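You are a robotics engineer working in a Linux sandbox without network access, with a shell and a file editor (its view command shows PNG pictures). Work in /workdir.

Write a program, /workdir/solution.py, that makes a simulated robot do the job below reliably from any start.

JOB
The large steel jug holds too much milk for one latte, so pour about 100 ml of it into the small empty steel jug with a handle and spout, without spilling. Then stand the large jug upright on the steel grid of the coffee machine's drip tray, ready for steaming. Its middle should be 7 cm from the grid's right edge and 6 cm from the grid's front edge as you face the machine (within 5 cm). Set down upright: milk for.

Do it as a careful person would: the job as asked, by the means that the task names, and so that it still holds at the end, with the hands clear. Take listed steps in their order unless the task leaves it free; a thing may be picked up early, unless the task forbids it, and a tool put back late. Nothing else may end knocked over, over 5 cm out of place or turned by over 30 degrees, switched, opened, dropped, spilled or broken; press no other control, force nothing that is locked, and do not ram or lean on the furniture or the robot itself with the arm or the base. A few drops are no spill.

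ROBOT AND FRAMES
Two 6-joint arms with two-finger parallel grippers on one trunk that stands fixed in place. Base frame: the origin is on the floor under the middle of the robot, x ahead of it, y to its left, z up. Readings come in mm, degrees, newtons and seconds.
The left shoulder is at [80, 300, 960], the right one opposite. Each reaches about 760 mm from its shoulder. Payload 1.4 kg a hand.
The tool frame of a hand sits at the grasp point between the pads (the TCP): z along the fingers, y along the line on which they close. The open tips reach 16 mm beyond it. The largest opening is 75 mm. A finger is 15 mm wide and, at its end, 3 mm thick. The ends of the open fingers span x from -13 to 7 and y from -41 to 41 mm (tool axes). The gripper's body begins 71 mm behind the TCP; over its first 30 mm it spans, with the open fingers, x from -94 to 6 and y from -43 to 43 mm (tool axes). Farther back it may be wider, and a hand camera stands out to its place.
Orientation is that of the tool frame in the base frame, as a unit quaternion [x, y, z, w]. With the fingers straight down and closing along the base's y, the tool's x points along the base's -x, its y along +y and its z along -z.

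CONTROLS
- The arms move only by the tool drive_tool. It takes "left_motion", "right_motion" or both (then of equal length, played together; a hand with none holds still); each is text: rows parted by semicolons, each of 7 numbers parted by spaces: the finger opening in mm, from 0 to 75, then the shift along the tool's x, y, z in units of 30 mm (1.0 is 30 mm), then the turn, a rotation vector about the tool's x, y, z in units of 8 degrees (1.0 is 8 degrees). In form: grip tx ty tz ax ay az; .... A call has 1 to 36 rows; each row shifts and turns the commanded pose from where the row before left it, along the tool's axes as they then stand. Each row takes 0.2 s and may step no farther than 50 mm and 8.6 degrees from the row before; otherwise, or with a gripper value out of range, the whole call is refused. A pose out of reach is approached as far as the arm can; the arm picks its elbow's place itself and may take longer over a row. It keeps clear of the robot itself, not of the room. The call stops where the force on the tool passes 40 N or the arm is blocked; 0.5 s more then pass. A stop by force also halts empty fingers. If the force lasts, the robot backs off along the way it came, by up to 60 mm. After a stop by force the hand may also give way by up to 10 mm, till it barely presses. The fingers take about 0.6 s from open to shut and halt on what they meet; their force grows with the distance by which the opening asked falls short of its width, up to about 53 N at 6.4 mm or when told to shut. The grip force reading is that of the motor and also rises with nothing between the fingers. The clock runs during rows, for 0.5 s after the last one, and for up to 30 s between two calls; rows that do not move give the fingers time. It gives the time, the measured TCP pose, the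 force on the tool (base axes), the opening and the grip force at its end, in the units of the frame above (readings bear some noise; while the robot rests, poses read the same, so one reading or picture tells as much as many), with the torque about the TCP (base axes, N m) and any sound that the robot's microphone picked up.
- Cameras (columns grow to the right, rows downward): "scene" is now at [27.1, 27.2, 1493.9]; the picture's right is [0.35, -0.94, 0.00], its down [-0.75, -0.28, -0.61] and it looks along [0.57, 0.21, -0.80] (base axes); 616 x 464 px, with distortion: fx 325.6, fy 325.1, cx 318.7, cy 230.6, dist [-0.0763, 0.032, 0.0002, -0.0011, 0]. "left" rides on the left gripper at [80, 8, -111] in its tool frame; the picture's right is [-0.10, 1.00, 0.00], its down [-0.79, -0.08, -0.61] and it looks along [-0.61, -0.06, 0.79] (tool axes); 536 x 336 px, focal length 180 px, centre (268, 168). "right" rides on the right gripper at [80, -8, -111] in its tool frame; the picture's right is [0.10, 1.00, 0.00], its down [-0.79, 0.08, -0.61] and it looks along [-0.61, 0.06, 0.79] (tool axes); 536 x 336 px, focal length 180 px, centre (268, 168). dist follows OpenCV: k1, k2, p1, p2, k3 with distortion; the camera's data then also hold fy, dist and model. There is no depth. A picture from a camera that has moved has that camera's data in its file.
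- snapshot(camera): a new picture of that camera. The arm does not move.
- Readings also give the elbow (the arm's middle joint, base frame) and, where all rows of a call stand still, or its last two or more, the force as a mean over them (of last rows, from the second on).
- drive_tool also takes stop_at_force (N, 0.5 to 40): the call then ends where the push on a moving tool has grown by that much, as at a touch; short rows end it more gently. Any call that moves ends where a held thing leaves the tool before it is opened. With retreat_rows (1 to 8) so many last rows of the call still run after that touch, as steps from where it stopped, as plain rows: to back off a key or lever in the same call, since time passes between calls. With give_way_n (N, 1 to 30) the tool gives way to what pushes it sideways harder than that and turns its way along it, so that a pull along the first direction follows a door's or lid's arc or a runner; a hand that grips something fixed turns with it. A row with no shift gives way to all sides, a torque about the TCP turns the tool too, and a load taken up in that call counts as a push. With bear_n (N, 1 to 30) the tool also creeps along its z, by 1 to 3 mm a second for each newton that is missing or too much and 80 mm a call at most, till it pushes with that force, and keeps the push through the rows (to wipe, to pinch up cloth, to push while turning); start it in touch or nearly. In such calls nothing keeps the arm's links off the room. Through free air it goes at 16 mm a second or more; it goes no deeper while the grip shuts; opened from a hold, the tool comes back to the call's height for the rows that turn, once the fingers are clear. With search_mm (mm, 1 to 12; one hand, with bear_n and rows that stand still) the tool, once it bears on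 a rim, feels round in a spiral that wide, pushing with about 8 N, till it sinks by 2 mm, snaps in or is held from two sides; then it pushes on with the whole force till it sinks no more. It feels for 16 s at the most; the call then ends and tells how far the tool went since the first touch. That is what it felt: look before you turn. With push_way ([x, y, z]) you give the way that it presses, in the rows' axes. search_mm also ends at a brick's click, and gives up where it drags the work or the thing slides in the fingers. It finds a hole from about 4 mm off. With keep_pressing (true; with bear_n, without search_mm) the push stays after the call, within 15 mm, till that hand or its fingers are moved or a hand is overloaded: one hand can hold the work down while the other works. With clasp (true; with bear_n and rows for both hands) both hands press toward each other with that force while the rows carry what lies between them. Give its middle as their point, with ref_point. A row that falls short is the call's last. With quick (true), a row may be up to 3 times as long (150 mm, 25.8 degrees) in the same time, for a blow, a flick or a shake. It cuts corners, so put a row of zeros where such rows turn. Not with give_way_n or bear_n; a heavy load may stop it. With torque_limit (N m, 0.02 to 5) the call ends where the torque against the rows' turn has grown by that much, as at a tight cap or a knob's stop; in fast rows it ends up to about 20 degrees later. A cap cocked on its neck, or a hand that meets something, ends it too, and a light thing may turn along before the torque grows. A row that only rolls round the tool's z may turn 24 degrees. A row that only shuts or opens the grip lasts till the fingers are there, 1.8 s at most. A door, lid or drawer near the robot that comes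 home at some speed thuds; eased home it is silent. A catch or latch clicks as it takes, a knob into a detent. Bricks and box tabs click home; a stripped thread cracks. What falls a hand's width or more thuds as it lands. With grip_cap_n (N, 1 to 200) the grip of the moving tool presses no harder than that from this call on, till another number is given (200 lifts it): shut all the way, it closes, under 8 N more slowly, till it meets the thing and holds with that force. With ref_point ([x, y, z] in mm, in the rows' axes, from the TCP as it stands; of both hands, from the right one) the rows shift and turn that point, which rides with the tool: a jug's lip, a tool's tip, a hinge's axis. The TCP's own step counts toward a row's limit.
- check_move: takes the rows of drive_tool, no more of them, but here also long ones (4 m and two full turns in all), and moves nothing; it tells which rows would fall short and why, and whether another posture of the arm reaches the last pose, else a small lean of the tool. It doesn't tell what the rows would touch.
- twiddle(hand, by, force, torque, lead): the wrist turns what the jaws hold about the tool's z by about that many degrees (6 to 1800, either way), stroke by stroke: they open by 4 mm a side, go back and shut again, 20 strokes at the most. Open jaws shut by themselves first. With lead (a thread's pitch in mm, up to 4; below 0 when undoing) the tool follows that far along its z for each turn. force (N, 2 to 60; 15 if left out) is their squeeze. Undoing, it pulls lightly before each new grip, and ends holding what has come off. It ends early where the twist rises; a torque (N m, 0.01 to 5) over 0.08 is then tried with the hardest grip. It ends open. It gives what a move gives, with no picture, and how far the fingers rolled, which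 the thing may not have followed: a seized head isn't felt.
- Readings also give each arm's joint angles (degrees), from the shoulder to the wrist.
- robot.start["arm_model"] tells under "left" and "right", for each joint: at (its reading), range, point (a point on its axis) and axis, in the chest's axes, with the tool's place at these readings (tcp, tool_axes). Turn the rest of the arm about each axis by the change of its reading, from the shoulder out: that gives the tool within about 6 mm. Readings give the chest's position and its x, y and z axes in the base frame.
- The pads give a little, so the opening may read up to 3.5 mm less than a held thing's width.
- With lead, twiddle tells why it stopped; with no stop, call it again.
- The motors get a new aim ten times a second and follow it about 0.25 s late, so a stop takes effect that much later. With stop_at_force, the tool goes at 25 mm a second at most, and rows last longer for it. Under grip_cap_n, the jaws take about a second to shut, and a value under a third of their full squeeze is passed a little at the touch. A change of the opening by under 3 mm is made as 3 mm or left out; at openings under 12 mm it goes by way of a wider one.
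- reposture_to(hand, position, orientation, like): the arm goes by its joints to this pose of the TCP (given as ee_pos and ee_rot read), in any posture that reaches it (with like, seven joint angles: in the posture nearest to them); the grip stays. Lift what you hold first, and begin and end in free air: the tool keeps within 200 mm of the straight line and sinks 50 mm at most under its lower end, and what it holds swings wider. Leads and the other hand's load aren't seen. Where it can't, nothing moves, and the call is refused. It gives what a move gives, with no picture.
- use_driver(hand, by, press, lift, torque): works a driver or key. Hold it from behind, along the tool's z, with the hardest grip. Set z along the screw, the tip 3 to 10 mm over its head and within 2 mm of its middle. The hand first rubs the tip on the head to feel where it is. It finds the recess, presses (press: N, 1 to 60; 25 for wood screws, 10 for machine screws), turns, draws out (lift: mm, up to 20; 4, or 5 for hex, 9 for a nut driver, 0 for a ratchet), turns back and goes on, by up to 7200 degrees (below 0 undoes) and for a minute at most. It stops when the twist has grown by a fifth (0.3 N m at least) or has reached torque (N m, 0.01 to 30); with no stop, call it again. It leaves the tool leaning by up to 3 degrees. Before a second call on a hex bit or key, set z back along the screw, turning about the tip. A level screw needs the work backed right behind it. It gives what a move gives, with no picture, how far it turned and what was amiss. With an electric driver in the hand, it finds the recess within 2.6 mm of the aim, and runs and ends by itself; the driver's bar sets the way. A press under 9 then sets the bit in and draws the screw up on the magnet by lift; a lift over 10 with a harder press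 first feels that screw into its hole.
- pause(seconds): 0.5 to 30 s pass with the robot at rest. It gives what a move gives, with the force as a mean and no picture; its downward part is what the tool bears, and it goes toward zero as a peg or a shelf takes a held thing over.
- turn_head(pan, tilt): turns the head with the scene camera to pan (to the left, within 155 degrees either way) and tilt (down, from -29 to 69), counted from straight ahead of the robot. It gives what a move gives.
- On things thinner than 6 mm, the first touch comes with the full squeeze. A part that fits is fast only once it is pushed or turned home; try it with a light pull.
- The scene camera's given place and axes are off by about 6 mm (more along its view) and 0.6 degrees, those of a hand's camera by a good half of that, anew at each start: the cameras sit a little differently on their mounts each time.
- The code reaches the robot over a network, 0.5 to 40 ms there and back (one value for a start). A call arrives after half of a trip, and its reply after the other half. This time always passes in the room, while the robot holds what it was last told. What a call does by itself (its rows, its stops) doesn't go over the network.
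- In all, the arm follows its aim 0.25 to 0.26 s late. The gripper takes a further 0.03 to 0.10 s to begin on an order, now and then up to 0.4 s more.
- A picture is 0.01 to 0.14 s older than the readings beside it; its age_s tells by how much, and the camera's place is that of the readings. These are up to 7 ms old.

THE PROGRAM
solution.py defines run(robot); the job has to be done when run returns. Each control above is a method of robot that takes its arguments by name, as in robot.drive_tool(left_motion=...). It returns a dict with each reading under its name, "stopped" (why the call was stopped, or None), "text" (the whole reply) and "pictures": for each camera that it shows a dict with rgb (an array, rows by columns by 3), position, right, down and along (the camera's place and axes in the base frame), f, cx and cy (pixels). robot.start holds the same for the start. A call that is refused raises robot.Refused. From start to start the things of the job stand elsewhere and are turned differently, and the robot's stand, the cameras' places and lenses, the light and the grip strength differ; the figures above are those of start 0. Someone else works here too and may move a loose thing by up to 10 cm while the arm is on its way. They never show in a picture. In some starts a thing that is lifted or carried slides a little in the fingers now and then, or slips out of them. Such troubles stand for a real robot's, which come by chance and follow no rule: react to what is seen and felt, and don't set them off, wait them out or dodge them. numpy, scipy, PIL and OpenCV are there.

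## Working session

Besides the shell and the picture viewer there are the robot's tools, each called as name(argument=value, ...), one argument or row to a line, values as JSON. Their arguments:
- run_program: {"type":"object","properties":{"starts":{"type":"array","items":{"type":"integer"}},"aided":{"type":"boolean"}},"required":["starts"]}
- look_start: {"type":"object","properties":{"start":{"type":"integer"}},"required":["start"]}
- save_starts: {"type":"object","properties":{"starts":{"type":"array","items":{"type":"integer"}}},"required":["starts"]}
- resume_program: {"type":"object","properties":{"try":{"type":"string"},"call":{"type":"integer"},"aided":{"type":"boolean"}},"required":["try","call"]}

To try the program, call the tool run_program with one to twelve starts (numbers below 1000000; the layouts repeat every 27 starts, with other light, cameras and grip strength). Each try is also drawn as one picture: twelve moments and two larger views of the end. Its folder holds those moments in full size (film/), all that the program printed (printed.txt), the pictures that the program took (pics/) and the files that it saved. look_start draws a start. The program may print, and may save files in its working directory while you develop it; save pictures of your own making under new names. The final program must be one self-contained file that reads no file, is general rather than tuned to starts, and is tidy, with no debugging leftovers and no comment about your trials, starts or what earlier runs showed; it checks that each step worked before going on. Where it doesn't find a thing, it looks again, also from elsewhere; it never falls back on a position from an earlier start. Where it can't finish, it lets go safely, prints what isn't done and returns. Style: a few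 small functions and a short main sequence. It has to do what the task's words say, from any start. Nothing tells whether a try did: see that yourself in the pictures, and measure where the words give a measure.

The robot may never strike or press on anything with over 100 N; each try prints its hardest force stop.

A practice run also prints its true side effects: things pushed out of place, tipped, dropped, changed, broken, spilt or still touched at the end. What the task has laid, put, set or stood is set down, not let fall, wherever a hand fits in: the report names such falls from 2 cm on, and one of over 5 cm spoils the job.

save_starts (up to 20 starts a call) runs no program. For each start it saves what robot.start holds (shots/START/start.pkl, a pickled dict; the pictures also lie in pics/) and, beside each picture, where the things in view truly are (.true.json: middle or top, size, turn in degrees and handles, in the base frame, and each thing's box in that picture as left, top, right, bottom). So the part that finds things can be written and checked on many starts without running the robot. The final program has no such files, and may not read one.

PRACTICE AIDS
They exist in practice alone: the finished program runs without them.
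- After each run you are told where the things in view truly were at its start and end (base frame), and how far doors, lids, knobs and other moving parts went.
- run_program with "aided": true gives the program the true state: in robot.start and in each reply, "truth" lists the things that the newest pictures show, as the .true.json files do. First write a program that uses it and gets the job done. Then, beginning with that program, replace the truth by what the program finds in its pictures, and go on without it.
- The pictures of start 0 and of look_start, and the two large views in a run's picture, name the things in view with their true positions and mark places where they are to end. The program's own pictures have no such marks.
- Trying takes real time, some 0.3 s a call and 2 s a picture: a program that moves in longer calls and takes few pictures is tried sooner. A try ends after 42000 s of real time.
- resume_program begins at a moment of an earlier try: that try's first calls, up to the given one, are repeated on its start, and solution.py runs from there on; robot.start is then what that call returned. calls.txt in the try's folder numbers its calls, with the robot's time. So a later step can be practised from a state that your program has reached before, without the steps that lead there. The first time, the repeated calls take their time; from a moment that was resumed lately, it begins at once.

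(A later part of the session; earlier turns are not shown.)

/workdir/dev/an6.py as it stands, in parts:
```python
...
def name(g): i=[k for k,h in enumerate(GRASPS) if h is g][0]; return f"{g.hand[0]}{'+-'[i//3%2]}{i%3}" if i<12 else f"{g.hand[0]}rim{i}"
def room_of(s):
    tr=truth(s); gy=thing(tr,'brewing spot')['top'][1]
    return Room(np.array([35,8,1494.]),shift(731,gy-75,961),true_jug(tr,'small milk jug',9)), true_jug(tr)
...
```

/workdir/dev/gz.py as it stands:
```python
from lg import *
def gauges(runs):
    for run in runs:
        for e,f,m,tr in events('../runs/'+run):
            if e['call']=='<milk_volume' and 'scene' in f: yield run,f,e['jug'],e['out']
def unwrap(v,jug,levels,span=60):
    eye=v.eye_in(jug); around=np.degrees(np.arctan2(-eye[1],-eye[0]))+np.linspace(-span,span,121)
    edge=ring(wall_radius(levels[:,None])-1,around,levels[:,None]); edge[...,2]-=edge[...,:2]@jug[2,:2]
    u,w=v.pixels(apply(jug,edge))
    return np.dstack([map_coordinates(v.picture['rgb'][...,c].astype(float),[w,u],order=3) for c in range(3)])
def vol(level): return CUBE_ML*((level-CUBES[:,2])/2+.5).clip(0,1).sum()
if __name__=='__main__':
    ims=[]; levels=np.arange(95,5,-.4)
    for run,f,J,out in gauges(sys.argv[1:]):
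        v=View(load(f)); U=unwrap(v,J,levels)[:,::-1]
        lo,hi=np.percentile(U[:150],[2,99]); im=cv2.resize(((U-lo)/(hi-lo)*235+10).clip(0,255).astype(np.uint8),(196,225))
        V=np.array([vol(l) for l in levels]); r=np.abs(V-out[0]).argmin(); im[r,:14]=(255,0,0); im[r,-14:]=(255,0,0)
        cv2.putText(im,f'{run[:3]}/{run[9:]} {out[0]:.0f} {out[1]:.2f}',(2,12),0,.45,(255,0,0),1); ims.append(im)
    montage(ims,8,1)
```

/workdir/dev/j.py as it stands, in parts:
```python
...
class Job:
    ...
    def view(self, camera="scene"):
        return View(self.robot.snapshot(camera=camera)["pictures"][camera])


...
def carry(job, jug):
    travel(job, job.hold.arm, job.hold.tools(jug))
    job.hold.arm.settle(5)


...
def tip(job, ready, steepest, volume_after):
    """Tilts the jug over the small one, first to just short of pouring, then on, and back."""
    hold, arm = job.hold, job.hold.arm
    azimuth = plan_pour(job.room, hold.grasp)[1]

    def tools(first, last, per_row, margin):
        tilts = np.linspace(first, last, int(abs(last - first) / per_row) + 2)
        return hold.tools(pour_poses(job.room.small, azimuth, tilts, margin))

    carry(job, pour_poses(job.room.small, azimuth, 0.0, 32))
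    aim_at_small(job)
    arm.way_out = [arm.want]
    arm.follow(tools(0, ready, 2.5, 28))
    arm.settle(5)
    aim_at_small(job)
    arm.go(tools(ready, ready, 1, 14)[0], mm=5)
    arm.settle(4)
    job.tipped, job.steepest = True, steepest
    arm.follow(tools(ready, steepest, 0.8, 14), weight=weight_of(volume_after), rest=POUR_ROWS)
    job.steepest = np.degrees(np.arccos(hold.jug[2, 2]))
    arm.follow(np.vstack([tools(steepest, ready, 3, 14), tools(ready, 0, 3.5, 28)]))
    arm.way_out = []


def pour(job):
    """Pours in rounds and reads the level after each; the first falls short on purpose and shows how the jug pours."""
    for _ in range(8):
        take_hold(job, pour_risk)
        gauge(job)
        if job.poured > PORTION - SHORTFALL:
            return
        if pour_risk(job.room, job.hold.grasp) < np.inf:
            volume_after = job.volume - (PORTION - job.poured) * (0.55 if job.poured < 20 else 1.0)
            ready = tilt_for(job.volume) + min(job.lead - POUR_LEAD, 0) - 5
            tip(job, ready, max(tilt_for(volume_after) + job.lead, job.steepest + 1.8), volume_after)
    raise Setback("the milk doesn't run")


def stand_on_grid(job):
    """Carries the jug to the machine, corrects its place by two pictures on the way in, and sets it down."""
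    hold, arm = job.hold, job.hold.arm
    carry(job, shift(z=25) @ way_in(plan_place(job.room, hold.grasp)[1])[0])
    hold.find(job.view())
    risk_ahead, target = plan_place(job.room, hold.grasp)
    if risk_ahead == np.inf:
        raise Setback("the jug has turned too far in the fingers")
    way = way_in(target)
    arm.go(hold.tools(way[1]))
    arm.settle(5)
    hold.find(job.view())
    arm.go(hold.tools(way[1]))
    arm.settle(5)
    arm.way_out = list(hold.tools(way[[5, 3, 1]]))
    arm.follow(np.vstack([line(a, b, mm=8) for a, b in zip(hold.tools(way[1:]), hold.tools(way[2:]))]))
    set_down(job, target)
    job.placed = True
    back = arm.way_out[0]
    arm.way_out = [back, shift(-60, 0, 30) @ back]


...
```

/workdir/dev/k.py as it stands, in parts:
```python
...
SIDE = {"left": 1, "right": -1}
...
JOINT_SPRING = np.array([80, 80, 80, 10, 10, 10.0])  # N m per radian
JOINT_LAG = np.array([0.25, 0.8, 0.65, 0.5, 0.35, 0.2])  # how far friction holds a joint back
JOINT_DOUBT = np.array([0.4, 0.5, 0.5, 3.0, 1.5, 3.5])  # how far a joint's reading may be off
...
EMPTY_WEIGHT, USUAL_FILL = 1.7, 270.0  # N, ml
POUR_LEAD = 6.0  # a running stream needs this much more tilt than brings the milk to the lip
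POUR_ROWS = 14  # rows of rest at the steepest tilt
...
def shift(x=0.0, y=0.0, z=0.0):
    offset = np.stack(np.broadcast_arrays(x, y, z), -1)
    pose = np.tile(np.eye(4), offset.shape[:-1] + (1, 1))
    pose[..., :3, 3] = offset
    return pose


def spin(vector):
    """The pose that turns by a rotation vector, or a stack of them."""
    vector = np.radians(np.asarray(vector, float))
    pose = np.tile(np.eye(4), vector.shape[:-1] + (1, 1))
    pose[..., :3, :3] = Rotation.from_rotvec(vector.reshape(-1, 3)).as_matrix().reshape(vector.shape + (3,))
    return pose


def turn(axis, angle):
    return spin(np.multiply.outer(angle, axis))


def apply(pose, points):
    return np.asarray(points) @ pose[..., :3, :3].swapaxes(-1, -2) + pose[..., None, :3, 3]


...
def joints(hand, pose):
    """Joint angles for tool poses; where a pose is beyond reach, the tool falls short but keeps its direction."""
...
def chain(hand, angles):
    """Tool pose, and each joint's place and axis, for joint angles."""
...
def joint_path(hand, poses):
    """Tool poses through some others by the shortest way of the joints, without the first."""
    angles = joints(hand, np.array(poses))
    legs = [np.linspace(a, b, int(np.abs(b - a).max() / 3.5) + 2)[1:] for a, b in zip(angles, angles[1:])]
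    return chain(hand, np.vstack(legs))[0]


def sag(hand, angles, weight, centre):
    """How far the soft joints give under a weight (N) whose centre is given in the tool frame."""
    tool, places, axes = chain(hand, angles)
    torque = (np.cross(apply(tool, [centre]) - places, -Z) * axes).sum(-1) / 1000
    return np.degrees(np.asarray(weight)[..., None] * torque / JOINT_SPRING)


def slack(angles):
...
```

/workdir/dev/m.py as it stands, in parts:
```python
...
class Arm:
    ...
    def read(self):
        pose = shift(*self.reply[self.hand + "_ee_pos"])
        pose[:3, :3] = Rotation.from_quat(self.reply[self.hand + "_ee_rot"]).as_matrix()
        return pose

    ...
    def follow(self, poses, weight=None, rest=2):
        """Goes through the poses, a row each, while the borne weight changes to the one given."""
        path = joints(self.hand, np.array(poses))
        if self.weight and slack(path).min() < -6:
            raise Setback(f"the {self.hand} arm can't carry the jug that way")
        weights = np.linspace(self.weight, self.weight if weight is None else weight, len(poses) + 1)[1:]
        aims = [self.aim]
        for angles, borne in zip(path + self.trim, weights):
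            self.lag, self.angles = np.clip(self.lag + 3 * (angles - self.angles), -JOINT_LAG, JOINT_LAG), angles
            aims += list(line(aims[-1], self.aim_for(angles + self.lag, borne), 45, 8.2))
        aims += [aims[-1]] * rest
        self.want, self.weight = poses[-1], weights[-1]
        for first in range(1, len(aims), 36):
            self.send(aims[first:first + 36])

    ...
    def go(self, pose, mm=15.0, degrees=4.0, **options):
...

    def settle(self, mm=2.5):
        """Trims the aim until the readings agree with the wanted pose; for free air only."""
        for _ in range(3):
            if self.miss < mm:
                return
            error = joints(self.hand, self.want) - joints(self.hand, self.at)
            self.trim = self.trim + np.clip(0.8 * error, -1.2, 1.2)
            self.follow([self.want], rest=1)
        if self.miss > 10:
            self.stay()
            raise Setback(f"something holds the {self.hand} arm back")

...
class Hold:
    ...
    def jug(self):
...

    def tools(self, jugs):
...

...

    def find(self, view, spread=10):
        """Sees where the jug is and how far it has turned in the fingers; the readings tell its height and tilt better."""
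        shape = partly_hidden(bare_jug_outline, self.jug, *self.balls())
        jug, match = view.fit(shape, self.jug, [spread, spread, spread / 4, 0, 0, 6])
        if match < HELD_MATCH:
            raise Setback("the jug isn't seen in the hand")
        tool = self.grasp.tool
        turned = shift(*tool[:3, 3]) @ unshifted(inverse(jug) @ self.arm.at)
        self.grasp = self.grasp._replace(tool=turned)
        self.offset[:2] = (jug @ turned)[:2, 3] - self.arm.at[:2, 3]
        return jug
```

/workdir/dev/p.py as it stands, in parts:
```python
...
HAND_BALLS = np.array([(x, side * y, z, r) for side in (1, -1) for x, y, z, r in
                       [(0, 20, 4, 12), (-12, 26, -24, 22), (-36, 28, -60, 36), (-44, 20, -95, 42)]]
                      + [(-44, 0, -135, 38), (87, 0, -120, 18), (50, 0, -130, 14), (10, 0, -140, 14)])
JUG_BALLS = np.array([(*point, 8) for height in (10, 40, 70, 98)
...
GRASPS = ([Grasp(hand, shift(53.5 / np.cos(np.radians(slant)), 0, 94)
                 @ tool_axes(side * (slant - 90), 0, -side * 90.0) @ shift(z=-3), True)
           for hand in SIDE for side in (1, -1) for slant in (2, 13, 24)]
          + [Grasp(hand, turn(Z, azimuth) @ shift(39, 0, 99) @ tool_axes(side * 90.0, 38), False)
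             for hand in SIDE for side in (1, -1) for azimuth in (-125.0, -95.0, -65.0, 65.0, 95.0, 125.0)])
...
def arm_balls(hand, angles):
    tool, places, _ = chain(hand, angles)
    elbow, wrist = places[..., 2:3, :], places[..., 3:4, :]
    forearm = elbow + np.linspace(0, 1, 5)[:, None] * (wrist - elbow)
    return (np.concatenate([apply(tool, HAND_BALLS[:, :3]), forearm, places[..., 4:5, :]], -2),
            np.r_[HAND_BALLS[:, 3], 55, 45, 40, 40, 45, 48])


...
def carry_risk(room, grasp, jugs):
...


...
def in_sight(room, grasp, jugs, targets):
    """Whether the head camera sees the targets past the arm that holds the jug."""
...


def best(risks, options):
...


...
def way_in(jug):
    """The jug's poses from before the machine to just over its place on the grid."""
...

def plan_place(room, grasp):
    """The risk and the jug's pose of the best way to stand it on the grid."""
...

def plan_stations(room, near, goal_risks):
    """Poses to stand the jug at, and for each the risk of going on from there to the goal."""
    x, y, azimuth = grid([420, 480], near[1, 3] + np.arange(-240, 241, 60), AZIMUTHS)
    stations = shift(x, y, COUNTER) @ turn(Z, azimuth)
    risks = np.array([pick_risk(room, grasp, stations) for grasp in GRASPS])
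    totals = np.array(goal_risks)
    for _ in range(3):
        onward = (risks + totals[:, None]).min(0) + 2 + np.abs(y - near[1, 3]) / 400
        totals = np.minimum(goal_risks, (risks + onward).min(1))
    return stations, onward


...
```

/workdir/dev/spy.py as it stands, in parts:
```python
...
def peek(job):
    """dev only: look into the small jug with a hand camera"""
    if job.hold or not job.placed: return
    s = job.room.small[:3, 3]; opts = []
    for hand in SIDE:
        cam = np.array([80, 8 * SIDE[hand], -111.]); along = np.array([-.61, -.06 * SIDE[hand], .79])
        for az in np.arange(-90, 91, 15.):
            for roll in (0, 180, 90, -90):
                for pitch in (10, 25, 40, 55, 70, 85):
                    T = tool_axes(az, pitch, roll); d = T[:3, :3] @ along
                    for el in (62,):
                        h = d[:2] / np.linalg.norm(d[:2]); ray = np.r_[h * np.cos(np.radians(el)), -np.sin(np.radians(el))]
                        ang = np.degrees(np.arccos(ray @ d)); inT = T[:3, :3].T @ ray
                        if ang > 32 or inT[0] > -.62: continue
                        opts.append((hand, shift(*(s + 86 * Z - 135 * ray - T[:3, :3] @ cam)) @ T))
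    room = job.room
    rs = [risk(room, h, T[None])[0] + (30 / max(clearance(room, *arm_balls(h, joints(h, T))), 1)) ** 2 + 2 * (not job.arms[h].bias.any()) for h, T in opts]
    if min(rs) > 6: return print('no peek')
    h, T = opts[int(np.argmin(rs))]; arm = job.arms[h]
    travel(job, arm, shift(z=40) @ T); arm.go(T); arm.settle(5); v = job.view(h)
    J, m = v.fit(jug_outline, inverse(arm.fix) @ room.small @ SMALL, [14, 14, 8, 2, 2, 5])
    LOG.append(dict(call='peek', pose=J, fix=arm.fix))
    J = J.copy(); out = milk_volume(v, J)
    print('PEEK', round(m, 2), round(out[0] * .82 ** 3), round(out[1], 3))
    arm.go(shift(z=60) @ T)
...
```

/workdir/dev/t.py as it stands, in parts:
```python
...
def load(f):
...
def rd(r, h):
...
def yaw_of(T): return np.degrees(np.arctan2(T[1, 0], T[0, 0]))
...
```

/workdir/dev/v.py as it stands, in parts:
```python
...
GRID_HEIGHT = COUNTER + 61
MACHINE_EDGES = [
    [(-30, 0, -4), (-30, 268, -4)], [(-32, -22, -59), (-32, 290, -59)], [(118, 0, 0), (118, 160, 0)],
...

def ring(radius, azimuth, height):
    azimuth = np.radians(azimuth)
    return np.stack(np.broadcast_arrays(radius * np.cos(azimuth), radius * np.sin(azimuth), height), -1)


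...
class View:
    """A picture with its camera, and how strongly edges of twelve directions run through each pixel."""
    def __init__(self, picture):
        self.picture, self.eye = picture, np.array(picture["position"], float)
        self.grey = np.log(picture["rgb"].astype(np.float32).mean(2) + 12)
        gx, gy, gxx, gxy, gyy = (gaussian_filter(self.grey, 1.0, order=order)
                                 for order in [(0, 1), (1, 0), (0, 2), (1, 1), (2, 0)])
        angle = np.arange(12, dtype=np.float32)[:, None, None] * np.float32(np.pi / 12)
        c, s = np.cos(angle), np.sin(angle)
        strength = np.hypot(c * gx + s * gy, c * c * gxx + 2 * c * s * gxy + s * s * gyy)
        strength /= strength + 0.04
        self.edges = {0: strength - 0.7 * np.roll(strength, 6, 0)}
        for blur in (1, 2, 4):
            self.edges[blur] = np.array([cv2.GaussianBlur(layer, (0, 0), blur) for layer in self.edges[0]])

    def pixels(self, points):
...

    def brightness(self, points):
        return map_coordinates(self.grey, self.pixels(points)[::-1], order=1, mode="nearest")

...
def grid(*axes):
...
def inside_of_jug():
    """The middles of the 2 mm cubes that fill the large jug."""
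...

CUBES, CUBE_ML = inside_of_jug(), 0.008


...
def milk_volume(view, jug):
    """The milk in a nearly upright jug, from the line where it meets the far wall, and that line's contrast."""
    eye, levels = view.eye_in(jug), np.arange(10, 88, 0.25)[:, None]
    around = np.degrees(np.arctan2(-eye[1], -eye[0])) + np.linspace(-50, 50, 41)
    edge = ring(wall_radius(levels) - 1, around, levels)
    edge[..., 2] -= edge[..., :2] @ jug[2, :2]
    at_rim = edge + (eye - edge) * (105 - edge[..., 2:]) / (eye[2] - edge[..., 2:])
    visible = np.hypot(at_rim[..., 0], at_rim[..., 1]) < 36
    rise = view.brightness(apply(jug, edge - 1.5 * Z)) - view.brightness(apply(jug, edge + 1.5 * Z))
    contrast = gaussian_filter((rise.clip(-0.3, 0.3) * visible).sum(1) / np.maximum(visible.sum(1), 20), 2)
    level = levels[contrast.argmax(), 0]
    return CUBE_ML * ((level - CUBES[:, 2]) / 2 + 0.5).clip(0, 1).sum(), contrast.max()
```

View /tmp/a.png

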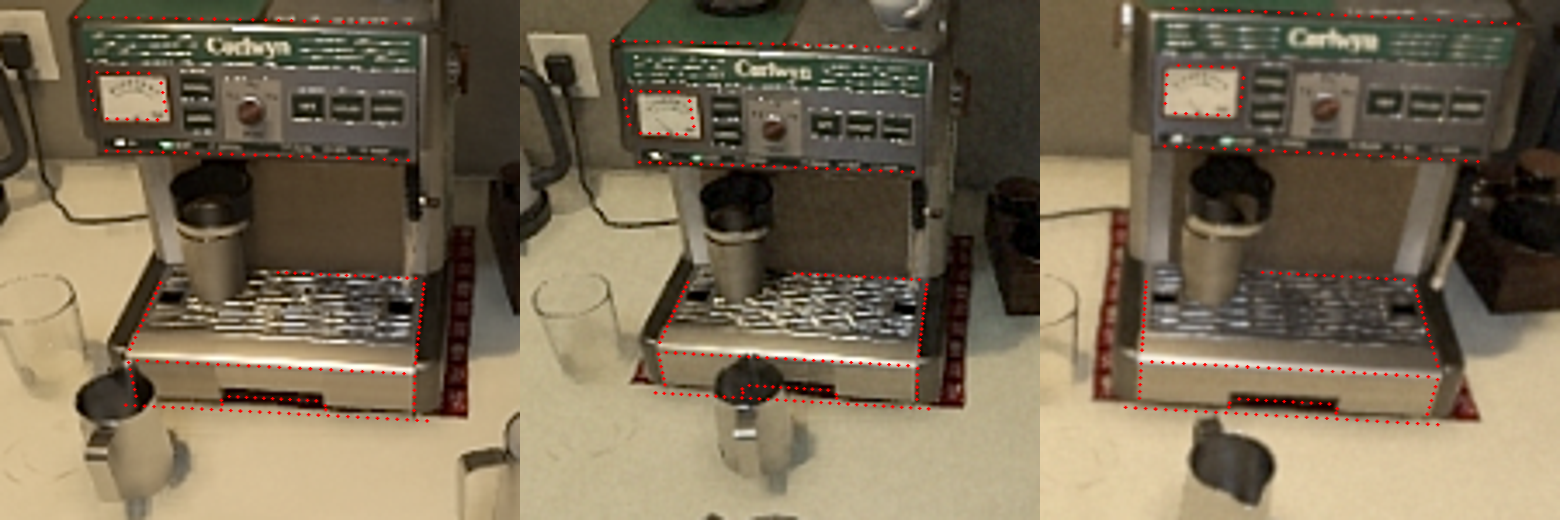

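```bash
cd /workdir/dev; python seq.py 014_start1 5 20 | cut -c1-200; python seq.py 014_start1 84 100 | cut -c1-200;  python seq.py 014_start12 5 20 | cut -c1-200
```

```text
5 snapshot {'camera': 'scene'} ([395.0, -182.0, 955.0], 144.0, 0)
>find_jugs
>plan_grasp
>pick_up
6 18.6 r 24 42.0 [363.0, -226.9, 1112.0] z [ 0.8 -0.  -0.6] y [0. 1. 0.] F [1.0, 0.0, 2.5] 42.0   ([395.0, -182.0, 955.0], 144.0, 0)
7 snapshot {'camera': 'right'} ([395.0, -182.0, 955.0], 144.0, 0)
>calibrate
8 20.9 r 7 42.0 [365.4, -228.0, 1052.6] z [ 0.8 -0.  -0.7] y [0.1 1.  0. ] F [1.0, 1.5, 1.2] 42.0   ([395.0, -182.0, 955.0], 144.0, 0)
9 snapshot {'camera': 'right'} ([395.0, -182.0, 955.0], 144.0, 0)
>calibrate
10 23.1 r 7 42.0 [389.2, -230.8, 1020.8] z [ 0.8 -0.  -0.7] y [0. 1. 0.] F [0.8, 1.5, 2.2] 42.0   ([395.0, -182.0, 955.0], 144.0, 0)
11 24.0 r 2 42.0 [388.9, -230.3, 1027.3] z [ 0.8 -0.  -0.6] y [0. 1. 0.] F [2.1, 2.0, 1.7] 42.0   ([395.0, -182.0, 955.0], 144.0, 0)
12 25.0 r 2 42.0 [391.0, -230.8, 1019.5] z [ 0.8 -0.  -0.6] y [0. 1. 0.] F [-2.9, 0.0, -4.7] 42.0   ([395.0, -182.0, 955.0], 144.0, 0)
13 25.9 r 2 42.0 [391.0, -229.2, 1032.0] z [ 0.8 -0.  -0.6] y [0. 1. 0.] F [1.3, -0.4, -2.1] 42.0   ([395.0, -182.0, 955.0], 144.0, 0)
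14 28.2 r 9 42.0 [413.8, -229.6, 1006.1] z [ 0.8 -0.  -0.6] y [0. 1. 0.] F [-0.1, 1.2, 1.5] 42.0   ([395.0, -182.0, 955.0], 144.0, 0)
15 30.2 r 5 0.00 [414.9, -226.9, 1005.4] z [ 0.8  0.  -0.6] y [0. 1. 0.] F [-0.1, 1.2, 2.3] 5.0   ([408.0, -176.0, 957.0], 133.0, 3)
16 33.1 r 12 0.00 [413.0, -226.6, 1019.5] z [ 0.8  0.  -0.7] y [0. 1. 0.] F [-1.5, -0.6, -5.6] 5.0   ([405.0, -179.0, 969.0], 133.0, 2)
17 36.2 r 13 0.00 [437.4, -155.2, 1025.4] z [ 0.5  0.6 -0.6] y [-0.7  0.7  0. ] F [-3.5, 0.5, -6.2] 5.0   ([399.0, -125.0, 974.0], -180.0, 3)
>set_down
18 38.0 r 6 0.00 [438.4, -154.2, 1011.8] z [ 0.5  0.6 -0.6] y [-0.7  0.7  0. ] F [2.0, 0.7, -1.9] 5.0   ([401.0, -125.0, 961.0], -180.0, 3)
19 40.9 r 12 0.00 [437.3, -156.4, 1006.3] z [ 0.5  0.6 -0.6] y [-0.7  0.7  0. ] F [1.7, 0.6, 5.5] 5.0   ([399.0, -126.0, 957.0], -180.0, 3)
20 42.1 r 3 0.00 [437.0, -156.4, 1006.4] z [ 0.5  0.6 -0.6] y [-0.7  0.7  0. ] F [-0.5, 0.6, 0.3] 5.0   ([399.0, -126.0, 957.0], -180.0, 3)
84 pause {'seconds': 1.0} ([242.0, -1.0, 1149.0], -17.0, 1)
85 snapshot {'camera': 'scene'} ([242.0, -1.0, 1149.0], -17.0, 1)
>find
>milk_volume
>tip
86 196.4 r 14 0.00 [594.9, -186.3, 1111.3] z [ 1.   0.2 -0. ] y [ 0.1 -0.   1. ] F [-6.0, -0.5, -4.7] 2.8   ([582.0, -137.0, 1065.0], -71.0, 2)
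87 197.3 r 2 0.00 [594.4, -176.7, 1115.1] z [ 1.   0.2 -0. ] y [ 0. -0.  1.] F [-9.5, -1.6, -6.3] 2.8   ([582.0, -128.0, 1069.0], -71.0, 1)
88 198.3 r 2 0.00 [595.5, -178.6, 1119.6] z [ 1.   0.2 -0. ] y [ 0. -0.  1.] F [-3.9, 0.3, -5.4] 2.8   ([583.0, -128.0, 1074.0], -71.0, 1)
89 snapshot {'camera': 'scene'} ([583.0, -128.0, 1074.0], -71.0, 1)
>find
90 203.2 r 20 0.00 [564.5, -160.4, 1119.0] z [1.  0.1 0.2] y [-0.2  0.6  0.8] F [1.4, -1.0, -1.0] 2.8   ([573.0, -150.0, 1056.0], -81.0, 40)
91 snapshot {'camera': 'scene'} ([573.0, -150.0, 1056.0], -81.0, 40)
>find
92 205.8 r 8 0.00 [556.8, -151.6, 1088.3] z [1.  0.1 0.2] y [-0.2  0.6  0.8] F [0.4, -0.3, -2.4] 2.8   ([566.0, -141.0, 1026.0], -82.0, 40)
93 213.5 r 36 0.00 [551.2, -132.6, 1101.6] z [1.  0.1 0.2] y [-0.3  0.8  0.6] F [0.2, 0.2, -5.2] 2.8   ([567.0, -139.0, 1040.0], -87.0, 56)
94 218.6 r 23 0.00 [562.8, -168.0, 1114.9] z [ 1.  0. -0.] y [ 0. -0.  1.] F [0.4, -1.4, -2.2] 2.8   ([559.0, -119.0, 1070.0], -80.0, 1)
95 222.8 r 18 0.00 [278.6, -1.5, 1198.8] z [ 0.3  1.  -0. ] y [ 0.1 -0.   1. ] F [2.4, 2.4, -0.7] 2.8   ([225.0, 18.0, 1150.0], -8.0, 1)
96 pause {'seconds': 1.0} ([225.0, 18.0, 1150.0], -8.0, 1)
97 snapshot {'camera': 'scene'} ([225.0, 18.0, 1150.0], -8.0, 1)
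>find
>milk_volume
>tip
98 228.2 r 14 0.00 [602.2, -180.3, 1111.8] z [ 1.   0.1 -0. ] y [ 0. -0.  1.] F [-4.5, 0.3, -3.4] 2.8   ([591.0, -131.0, 1066.0], -73.0, 2)
99 229.1 r 2 0.00 [599.0, -178.0, 1121.0] z [ 1.   0.1 -0. ] y [ 0. -0.  1.] F [6.8, 1.6, -2.3] 2.8   ([589.0, -128.0, 1075.0], -72.0, 1)
100 snapshot {'camera': 'scene'} ([589.0, -128.0, 1075.0], -72.0, 1)
>find
5 snapshot {'camera': 'scene'} ([452.0, 18.0, 955.0], -25.0, 0)
>find_jugs
>plan_grasp
>pick_up
6 21.3 r 36 42.0 [434.2, -37.8, 1075.1] z [ 0.8  0.6 -0. ] y [0. 0. 1.] F [0.8, -0.2, 2.0] 42.0   ([452.0, 18.0, 955.0], -25.0, 0)
7 22.0 r 1 42.0 [434.2, -37.8, 1075.1] z [ 0.8  0.6 -0. ] y [0. 0. 1.] F [-0.4, -1.2, 1.8] 42.0   ([452.0, 18.0, 955.0], -25.0, 0)
8 snapshot {'camera': 'right'} ([452.0, 18.0, 955.0], -25.0, 0)
>calibrate
9 24.4 r 8 42.0 [454.3, -52.0, 992.6] z [ 0.7  0.7 -0. ] y [0. 0. 1.] F [-2.6, -0.3, 1.1] 42.0   ([452.0, 18.0, 955.0], -25.0, 0)
10 25.3 r 2 42.0 [460.5, -50.6, 1002.1] z [ 0.7  0.7 -0. ] y [-0.  0.  1.] F [-2.4, -0.7, 0.4] 42.0   ([452.0, 18.0, 955.0], -25.0, 0)
11 26.2 r 2 42.0 [457.3, -52.3, 996.1] z [ 0.7  0.7 -0. ] y [-0.  0.  1.] F [2.0, 0.6, 0.3] 42.0   ([452.0, 18.0, 955.0], -25.0, 0)
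12 snapshot {'camera': 'right'} ([452.0, 18.0, 955.0], -25.0, 0)
>calibrate
13 28.4 r 7 42.0 [475.9, -27.6, 997.9] z [ 0.7  0.7 -0. ] y [-0.  0.  1.] F [-2.8, -2.3, 1.1] 42.0   ([452.0, 18.0, 955.0], -25.0, 0)
14 30.7 r 9 42.0 [496.9, -6.2, 998.2] z [ 0.7  0.7 -0. ] y [-0.  0.  1.] F [-3.0, -1.9, 1.2] 42.0   ([454.0, 18.0, 955.0], -20.0, 0)
15 32.4 r 5 0.00 [498.0, -6.0, 1000.7] z [ 0.7  0.7 -0. ] y [-0.  0.  1.] F [-2.6, -2.0, 1.3] 2.9   ([455.0, 18.0, 955.0], -20.0, 0)
16 35.5 r 13 0.00 [498.3, -6.1, 1015.3] z [ 0.8  0.7 -0. ] y [-0.  0.  1.] F [0.5, -0.4, -6.8] 2.9   ([455.0, 17.0, 967.0], -21.0, 2)
17 38.9 r 14 0.00 [479.5, 31.2, 1020.6] z [0.2 1.  0. ] y [-0.  0.  1.] F [-5.7, -1.2, -3.4] 2.9   ([428.0, 27.0, 973.0], 16.0, 1)
>set_down
18 40.6 r 6 0.00 [478.2, 30.6, 1005.6] z [0.2 1.  0. ] y [-0.  0.  1.] F [-3.3, -0.1, -2.2] 2.9   ([427.0, 26.0, 959.0], 16.0, 0)
19 43.7 r 13 0.00 [478.7, 30.2, 1000.4] z [0.2 1.  0. ] y [-0. -0.  1.] F [0.6, 1.0, 2.6] 2.9   ([427.0, 26.0, 955.0], 16.0, 0)
20 44.8 r 3 0.00 [477.9, 31.3, 1000.9] z [0.2 1.  0. ] y [-0. -0.  1.] F [3.2, 1.0, 0.3] 2.9   ([427.0, 26.0, 955.0], 15.0, 0)
```

```bash
cd /workdir/dev; cat > fr2.py <<'E'
from lg import *
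for run in sys.argv[1:]:
    L=pickle.load(open('../runs/'+run+'/log.pkl','rb')); st=pickle.load(open(f'/workdir/shots/{int(run[9:])%27}/start.pkl','rb'))
    aim={h:rd(st,h) for h in SIDE}; E={h:[] for h in SIDE}
    for e in L:
        if e['call']!='drive_tool': continue
        h=[k for k in e['kw'] if 'motion' in k][0][:-7]; rows=np.array([r.split() for r in e['kw'][h+'_motion'].split(';')],float); A=[aim[h]]
        for r in rows: A.append(A[-1]@shift(*r[1:4]*30)@spin(r[4:]*8))
        aim[h]=A[-1]; q=joints(h,np.array(A)); T=rd(e['r'],h)
        if e['r']['stopped']: aim[h]=T; continue
        if rows[-1,0]>0 and len(rows)>4 and not rows[-1,1:].any():
            d=q[-1]-q[max(0,len(q)-7)]; E[h].append(np.where(np.abs(d)>2.5,(q[-1]-joints(h,T))*np.sign(d),np.nan).tolist()+np.sign(d).tolist())
    for h in SIDE:
        a=np.array(E[h]); 
        import warnings; warnings.simplefilter('ignore')
        up=np.nanmedian(np.where(a[:,6:]>0,a[:,:6],np.nan),0); dn=np.nanmedian(np.where(a[:,6:]<0,a[:,:6],np.nan),0)
        print(run,h,len(a),'up',np.round(up,2).tolist(),'down',np.round(dn,2).tolist())
E
python fr2.py 014_start1 014_start6 014_start12 014_start14 013_start3 013_start22
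```

```text
014_start1 left 13 up [0.32, 0.68, 0.01, 0.22, 0.06, -0.06] down [0.31, 0.1, 0.69, 0.09, 0.28, 0.5]
014_start1 right 18 up [0.25, 0.02, 0.63, 3.34, 0.35, 0.29] down [0.15, 0.12, 0.66, 0.57, 0.46, -1.66]
014_start6 left 7 up [0.35, 0.9, 0.27, 0.08, 0.34, 0.41] down [0.38, 0.32, 0.23, 0.2, 0.48, 0.41]
014_start6 right 1 up [nan, nan, nan, nan, nan, 0.44] down [0.33, 0.48, 0.49, 0.37, nan, nan]
014_start12 left 7 up [0.11, 0.61, 0.35, 0.52, -0.11, 0.28] down [0.58, 0.5, 0.72, 0.57, 0.61, 0.57]
014_start12 right 7 up [0.25, 0.58, 0.19, 0.78, 0.46, 0.47] down [0.0, 0.25, 0.58, 0.31, -0.04, 0.07]
014_start14 left 7 up [0.32, -0.12, 0.35, 0.9, 0.44, 0.33] down [0.44, 0.29, 0.38, 0.33, 0.34, 0.52]
014_start14 right 1 up [nan, nan, nan, nan, nan, 0.13] down [0.64, 0.46, 0.3, 0.48, nan, nan]
013_start3 left 7 up [0.11, 0.43, 0.6, 0.2, 0.52, 0.26] down [0.31, 0.41, 0.36, 0.55, 0.35, 0.28]
013_start3 right 6 up [0.24, 0.75, 0.2, nan, nan, 0.52] down [0.23, 0.53, 0.5, 0.41, 0.57, 0.21]
013_start22 left 7 up [-0.05, 0.57, 0.43, -0.09, nan, 0.38] down [0.55, 0.64, 0.68, 0.53, 0.66, 0.47]
013_start22 right 1 up [nan, nan, nan, nan, nan, 0.69] down [-0.15, 0.2, 0.77, 0.19, nan, nan]
```

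```bash
cd /workdir/dev; python - <<'E'
import re
def sub(f,a,b):
    s=open(f).read(); assert s.count(a)==1,(f,a,s.count(a)); open(f,'w').write(s.replace(a,b))
sub('k.py','[0.25, 0.8, 0.65, 0.5, 0.35, 0.2]','[0.3, 0.5, 0.45, 0.4, 0.35, 0.3]')
sub('k.py','POUR_LEAD = 6.0','POUR_LEAD = 5.2')
sub('m.py','self.lag + 3 * (angles','self.lag + 2 * (angles')
sub('m.py','''        for _ in range(3):
            if self.miss < mm:''','''        for gain in (0.8, 0.6, 0.5):
            if self.miss < mm:''')
sub('m.py','np.clip(0.8 * error, -1.2, 1.2)','np.clip(gain * error, -1.2, 1.2)')
s=open('v.py').read()
a=s.index('MACHINE_EDGES = ['); b=s.index('def ring')
blk=re.sub(r'\((-?\d+), ',lambda m:'(%d, '%(int(m.group(1))-5),s[a:b]); s=s[:a]+blk+s[b:]
s=s.replace('''    def brightness(self, points):
        return map_coordinates(self.grey, self.pixels(points)[::-1], order=1, mode="nearest")''','''    def brightness(self, points, colours=slice(3)):
        layer = np.log(self.picture["rgb"][..., colours].mean(2) + 12)
        return map_coordinates(layer, self.pixels(points)[::-1], order=1, mode="nearest")''')
s=s.replace('''        self.grey = np.log(picture["rgb"].astype(np.float32).mean(2) + 12)
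        gx, gy, gxx, gxy, gyy = (gaussian_filter(self.grey, 1.0, order=order)''','''        grey = np.log(picture["rgb"].astype(np.float32).mean(2) + 12)
        gx, gy, gxx, gxy, gyy = (gaussian_filter(grey, 1.0, order=order)''')
s=s.replace('''    rise = view.brightness(apply(jug, edge - 1.5 * Z)) - view.brightness(apply(jug, edge + 1.5 * Z))
''','''    below, above = (view.brightness(apply(jug, edge + offset * Z), BLUE) for offset in (-1.5, 1.5))
    rise = below - above
''')
s=s.replace("CUBES, CUBE_ML = inside_of_jug(), 0.008","CUBES, CUBE_ML = inside_of_jug(), 0.008\nBLUE = slice(2, 3)  # milk in shadow differs from the steel most in this colour")
open('v.py','w').write(s)
sub('p.py','(87, 0, -120, 18), (50, 0, -130, 14), (10, 0, -140, 14)','(95, 0, -122, 20), (55, 0, -132, 14), (15, 0, -140, 14)')
sub('p.py','''    tool, places, _ = chain(hand, angles)
    elbow, wrist = places[..., 2:3, :], places[..., 3:4, :]
    forearm = elbow + np.linspace(0, 1, 5)[:, None] * (wrist - elbow)
    return (np.concatenate([apply(tool, HAND_BALLS[:, :3]), forearm, places[..., 4:5, :]], -2),
            np.r_[HAND_BALLS[:, 3], 55, 45, 40, 40, 45, 48])''','''    tool, places, axes = chain(hand, angles)
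    forearm = places[..., 2:3, :] + np.linspace(0, 1, 5)[:, None] * (places[..., 3:4, :] - places[..., 2:3, :])
    wrist = places[..., 4:5, :] + SIDE[hand] * np.array([[0], [72]]) * axes[..., 4:5, :]
    return (np.concatenate([apply(tool, HAND_BALLS[:, :3]), forearm, wrist], -2),
            np.r_[HAND_BALLS[:, 3], 55, 45, 40, 40, 45, 48, 44])''')
sub('p.py','''def plan_stations(''','''def plan_showing(room, grasp, target):
    """The jug's pose before the machine in which the arm hides little of it from the head camera."""
    turned = np.arange(-48, 49, 12.0)
    jugs = shift(z=25) @ way_in(target)[0] @ turn(Z, turned)
    marks = apply(jugs, ring(41, *grid(np.arange(0, 360, 45), [40, 105])))
    hidden = 1 - in_sight(room, grasp, jugs[:, None], marks).mean(1)
    return best(carry_risk(room, grasp, jugs) + 8 * hidden + np.abs(turned) / 60, jugs)[1]


def plan_stations(''')
sub('j.py','''    """Carries the jug to the machine, corrects its place by two pictures on the way in, and sets it down."""
    hold, arm = job.hold, job.hold.arm
    carry(job, shift(z=25) @ way_in(plan_place(job.room, hold.grasp)[1])[0])
    hold.find(job.view())
''','''    """Carries the jug to the machine, corrects its place there by a picture, and sets it down on the grid."""
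    hold, arm = job.hold, job.hold.arm
    carry(job, plan_showing(job.room, hold.grasp, plan_place(job.room, hold.grasp)[1]))
    hold.find(job.view())
''')
sub('j.py','''    arm.go(hold.tools(way[1]))
    arm.settle(5)
    hold.find(job.view())
    arm.go(hold.tools(way[1]))
    arm.settle(5)
''','''    arm.follow(joint_path(arm.hand, [arm.want, *hold.tools(way[:2])]))
    arm.settle(5)
''')
sub('j.py','''    job.steepest = np.degrees(np.arccos(hold.jug[2, 2]))
''','')
sub('j.py','job.steepest + 1.8','job.steepest + 1.3')
sub('m.py','def find(self, view, spread=10)','def find(self, view, spread=14)')
sub('m.py','[spread, spread, spread / 4, 0, 0, 6]','[spread, spread, spread / 5, 0, 0, 5]')
sub('spy.py','inT[0] > -.62','inT[0] < -.5')
E
sed -n 8,16p v.py; cat > g2.py <<'E'
from gz import *
for run,f,J,out in gauges(sys.argv[1:]):
    print(run,'%.0f %.2f'%out,'-> %.0f %.2f'%milk_volume(View(load(f)),J))
E
python g2.py 014_start1 014_start6 014_start12 014_start14; cat > an10.py <<'E'
from an6 import *
for s in (0,1,11,14,9):
    room,J=room_of(s)
    for g in GRASPS[:12]:
        r,t=plan_place(room,g)
        if r<3:
            S=plan_showing(room,g,t); marks=apply(S,ring(41,*grid(np.arange(0,360,45),[40,105])))
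            print(s,name(g),'%.1f'%r,round(yaw_of(t)),round(yaw_of(S)),in_sight(room,g,S,marks).mean())
E
python an10.py; python an6.py
```

```text
LIP = np.array([-55.7, 0.0, 109.0])
# The machine's frame has its origin on the grid's front right corner, x to the back and y to the left.
GRID_HEIGHT = COUNTER + 61
MACHINE_EDGES = [
    [(-35, 0, -4), (-35, 268, -4)], [(-37, -22, -59), (-37, 290, -59)], [(113, 0, 0), (113, 160, 0)],
    [(113, 0, 0), (-33, 0, 0), (-37, 0, -55)], [(95, 268, 0), (-33, 268, 0), (-37, 268, -55)],
    [(-37, 84, -57), (-37, 84, -41), (-37, 184, -41), (-37, 184, -57)],
    [(4, 0, 186), (4, 268, 186)], [(4, 0, 294), (4, 268, 294)],
    [(4, 202, 214), (4, 260, 214), (4, 260, 252), (4, 202, 252), (4, 202, 214)]]
014_start1 274 0.06 -> 275 0.10
014_start1 216 0.14 -> 216 0.16
014_start1 175 0.09 -> 175 0.11
014_start6 274 0.13 -> 274 0.16
014_start6 210 0.15 -> 211 0.16
014_start6 195 0.16 -> 195 0.17
014_start6 164 0.16 -> 164 0.17
014_start12 262 0.14 -> 262 0.17
014_start12 180 0.14 -> 182 0.15
014_start12 166 0.14 -> 166 0.15
014_start14 286 0.16 -> 286 0.18
014_start14 215 0.19 -> 215 0.20
014_start14 189 0.17 -> 189 0.18
0 l+0 0.7 120 84 0.75
0 l+1 1.0 108 60 0.75
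0 l+2 2.3 96 48 0.6875
0 l-0 0.9 -132 -84 0.5625
1 r+0 0.6 144 156 0.375
1 r+1 0.6 132 132 0.1875
1 r+2 1.1 132 132 0.125
1 r-0 1.1 -132 -84 0.75
11 l+0 0.8 120 72 0.75
11 l+1 1.4 108 60 0.75
11 l-0 0.9 -132 -84 0.625
14 l+0 1.2 120 84 0.75
14 l+1 1.3 120 72 0.6875
9 l+0 0.7 120 84 0.75
9 l+1 1.0 108 60 0.75
9 l+2 2.3 96 48 0.6875
9 l-0 0.9 -132 -84 0.5625
0  l-0(1.0)->[480. 103.],-72 r-1(0.7)->[420. -77.],-12 l+1(0.6) pour 1.1@84.0 gauge 0.3@12 place 1.0@108,82 best 0.7 3.5
1  rrim29(4.2)->[ 420. -128.],-156 l-2(0.5)->[ 480. -188.],-120 r-0(1.8) pour 1.1@288.0 gauge 0.3@-12 place 1.1@-132,88 best 0.6 2.8
2  lrim18(4.2)->[420.   9.],168 r+1(1.0)->[ 480. -171.],60 l+0(0.3) pour 1.2@60.0 gauge 0.3@12 place 0.7@120,82 best 0.7 3.1
3  r+2(0.4)->[ 480. -227.],48 l+0(0.3) pour 1.2@60.0 gauge 0.3@12 place 0.7@120,82 best 0.7 2.0
4  l-1(0.6)->[480. 116.],-60 r-2(0.5)->[ 480. -124.],-12 l+1(0.5) pour 1.3@60.0 gauge 0.3@12 place 1.0@108,82 best 0.7 3.1
5  r+2(0.4)->[ 480. -142.],60 l+0(0.4) pour 1.3@60.0 gauge 0.3@12 place 0.7@120,82 best 0.7 1.9
6  l+0(2.1) pour 1.1@96.0 gauge 0.3@12 place 0.7@120,82 best 0.7 1.1
7  l-2(0.7)->[480. 139.],-48 r-2(0.4)->[ 420. -101.],0 l+0(0.4) pour 1.1@96.0 gauge 0.3@12 place 0.7@120,82 best 0.7 3.3
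8  l-2(0.6)->[480.  76.],-60 r-2(0.6)->[ 420. -164.],-12 l+0(0.8) pour 1.1@72.0 gauge 0.3@12 place 0.8@120,82 best 0.8 3.3
9  l+2(0.8) pour 1.8@84.0 gauge 0.3@0 place 2.3@96,82 best 0.7 1.5
10  r+1(0.4)->[ 480. -187.],60 l+0(0.4) pour 1.1@84.0 gauge 0.3@12 place 0.7@120,82 best 0.7 2.4
11  r-0(0.8) pour 1.0@312.0 gauge 0.3@-12 place inf@0,76 best 0.8 1.6
12  r-2(0.7)->[420.  22.],12 l+1(0.4) pour 1.0@96.0 gauge 0.3@12 place 1.0@108,82 best 0.7 2.7
13  r+2(0.7)->[ 480. -286.],36 l+2(0.3)->[ 420. -106.],-24 r-0(0.7) pour 1.1@288.0 gauge 0.3@-12 place 1.0@-132,88 best 0.6 2.9
14  rrim25(4.2)->[420.  69.],24 l+0(0.4) pour 1.1@84.0 gauge 0.3@12 place 1.2@120,76 best 1.2 2.2
15  r-2(0.3)->[420.  92.],24 l+0(0.6) pour 1.3@96.0 gauge 0.3@12 place 0.7@120,82 best 0.7 2.5
16  rrim24(4.2)->[ 480. -172.],48 l+0(0.3) pour 1.1@84.0 gauge 0.3@12 place 0.7@120,82 best 0.7 2.0
17  r-2(0.8)->[420. -84.],0 l+0(0.5) pour 1.1@84.0 gauge 0.3@12 place 0.7@120,82 best 0.7 2.1
18  r+2(0.9)->[ 480. -203.],48 l+0(0.3) pour 1.2@60.0 gauge 0.3@12 place 0.7@120,82 best 0.7 2.2
19  l+0(0.7) pour 1.2@72.0 gauge 0.3@12 place 0.8@120,82 best 0.8 1.2
20  r-2(0.7)->[ 420. -146.],-12 l+1(0.4) pour 1.1@84.0 gauge 0.3@12 place 1.4@108,88 best 0.8 2.2
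21  r-0(1.1)->[420.  24.],0 l+1(0.6) pour 1.2@84.0 gauge 0.3@12 place 1.4@108,88 best 0.8 2.4
22  l+0(0.4) pour 1.1@96.0 gauge 0.3@12 place 0.7@120,82 best 0.7 1.3
23  r-2(1.4)->[480. -58.],0 l+0(0.9) pour 1.4@60.0 gauge 0.3@12 place 0.7@120,82 best 0.7 2.6
24  l-0(1.7)->[480. 115.],-72 r-1(0.7)->[420. 115.],12 l+1(0.8) pour 1.1@96.0 gauge 0.3@12 place 1.0@108,82 best 0.7 3.5
25  r+0(1.8)->[ 480. -314.],60 l+0(0.5) pour 1.1@108.0 gauge 0.3@12 place 0.7@120,82 best 0.7 2.2
26  l-1(0.6)->[480.  86.],-72 r-2(1.0)->[420.  26.],12 l+1(0.5) pour 1.1@84.0 gauge 0.3@12 place 1.0@108,82 best 0.7 3.5
```

```bash
cd /workdir/dev; sed -i 's|8 \* hidden + np.abs(turned) / 60|6 * hidden + np.abs(turned) / 30|' p.py; python an10.py; ./mk.sh k.py v.py p.py m.py j.py spy.py
```

```text
0 l+0 0.7 120 96 0.6875
0 l+1 1.0 108 96 0.5625
0 l+2 2.3 96 84 0.5
0 l-0 0.9 -132 -84 0.5625
1 r+0 0.6 144 156 0.375
1 r+1 0.6 132 132 0.1875
1 r+2 1.1 132 132 0.125
1 r-0 1.1 -132 -108 0.625
11 l+0 0.8 120 96 0.625
11 l+1 1.4 108 84 0.625
11 l-0 0.9 -132 -84 0.625
14 l+0 1.2 120 96 0.6875
14 l+1 1.3 120 96 0.5625
9 l+0 0.7 120 96 0.6875
9 l+1 1.0 108 96 0.5625
9 l+2 2.3 96 84 0.5
9 l-0 0.9 -132 -84 0.5625
```

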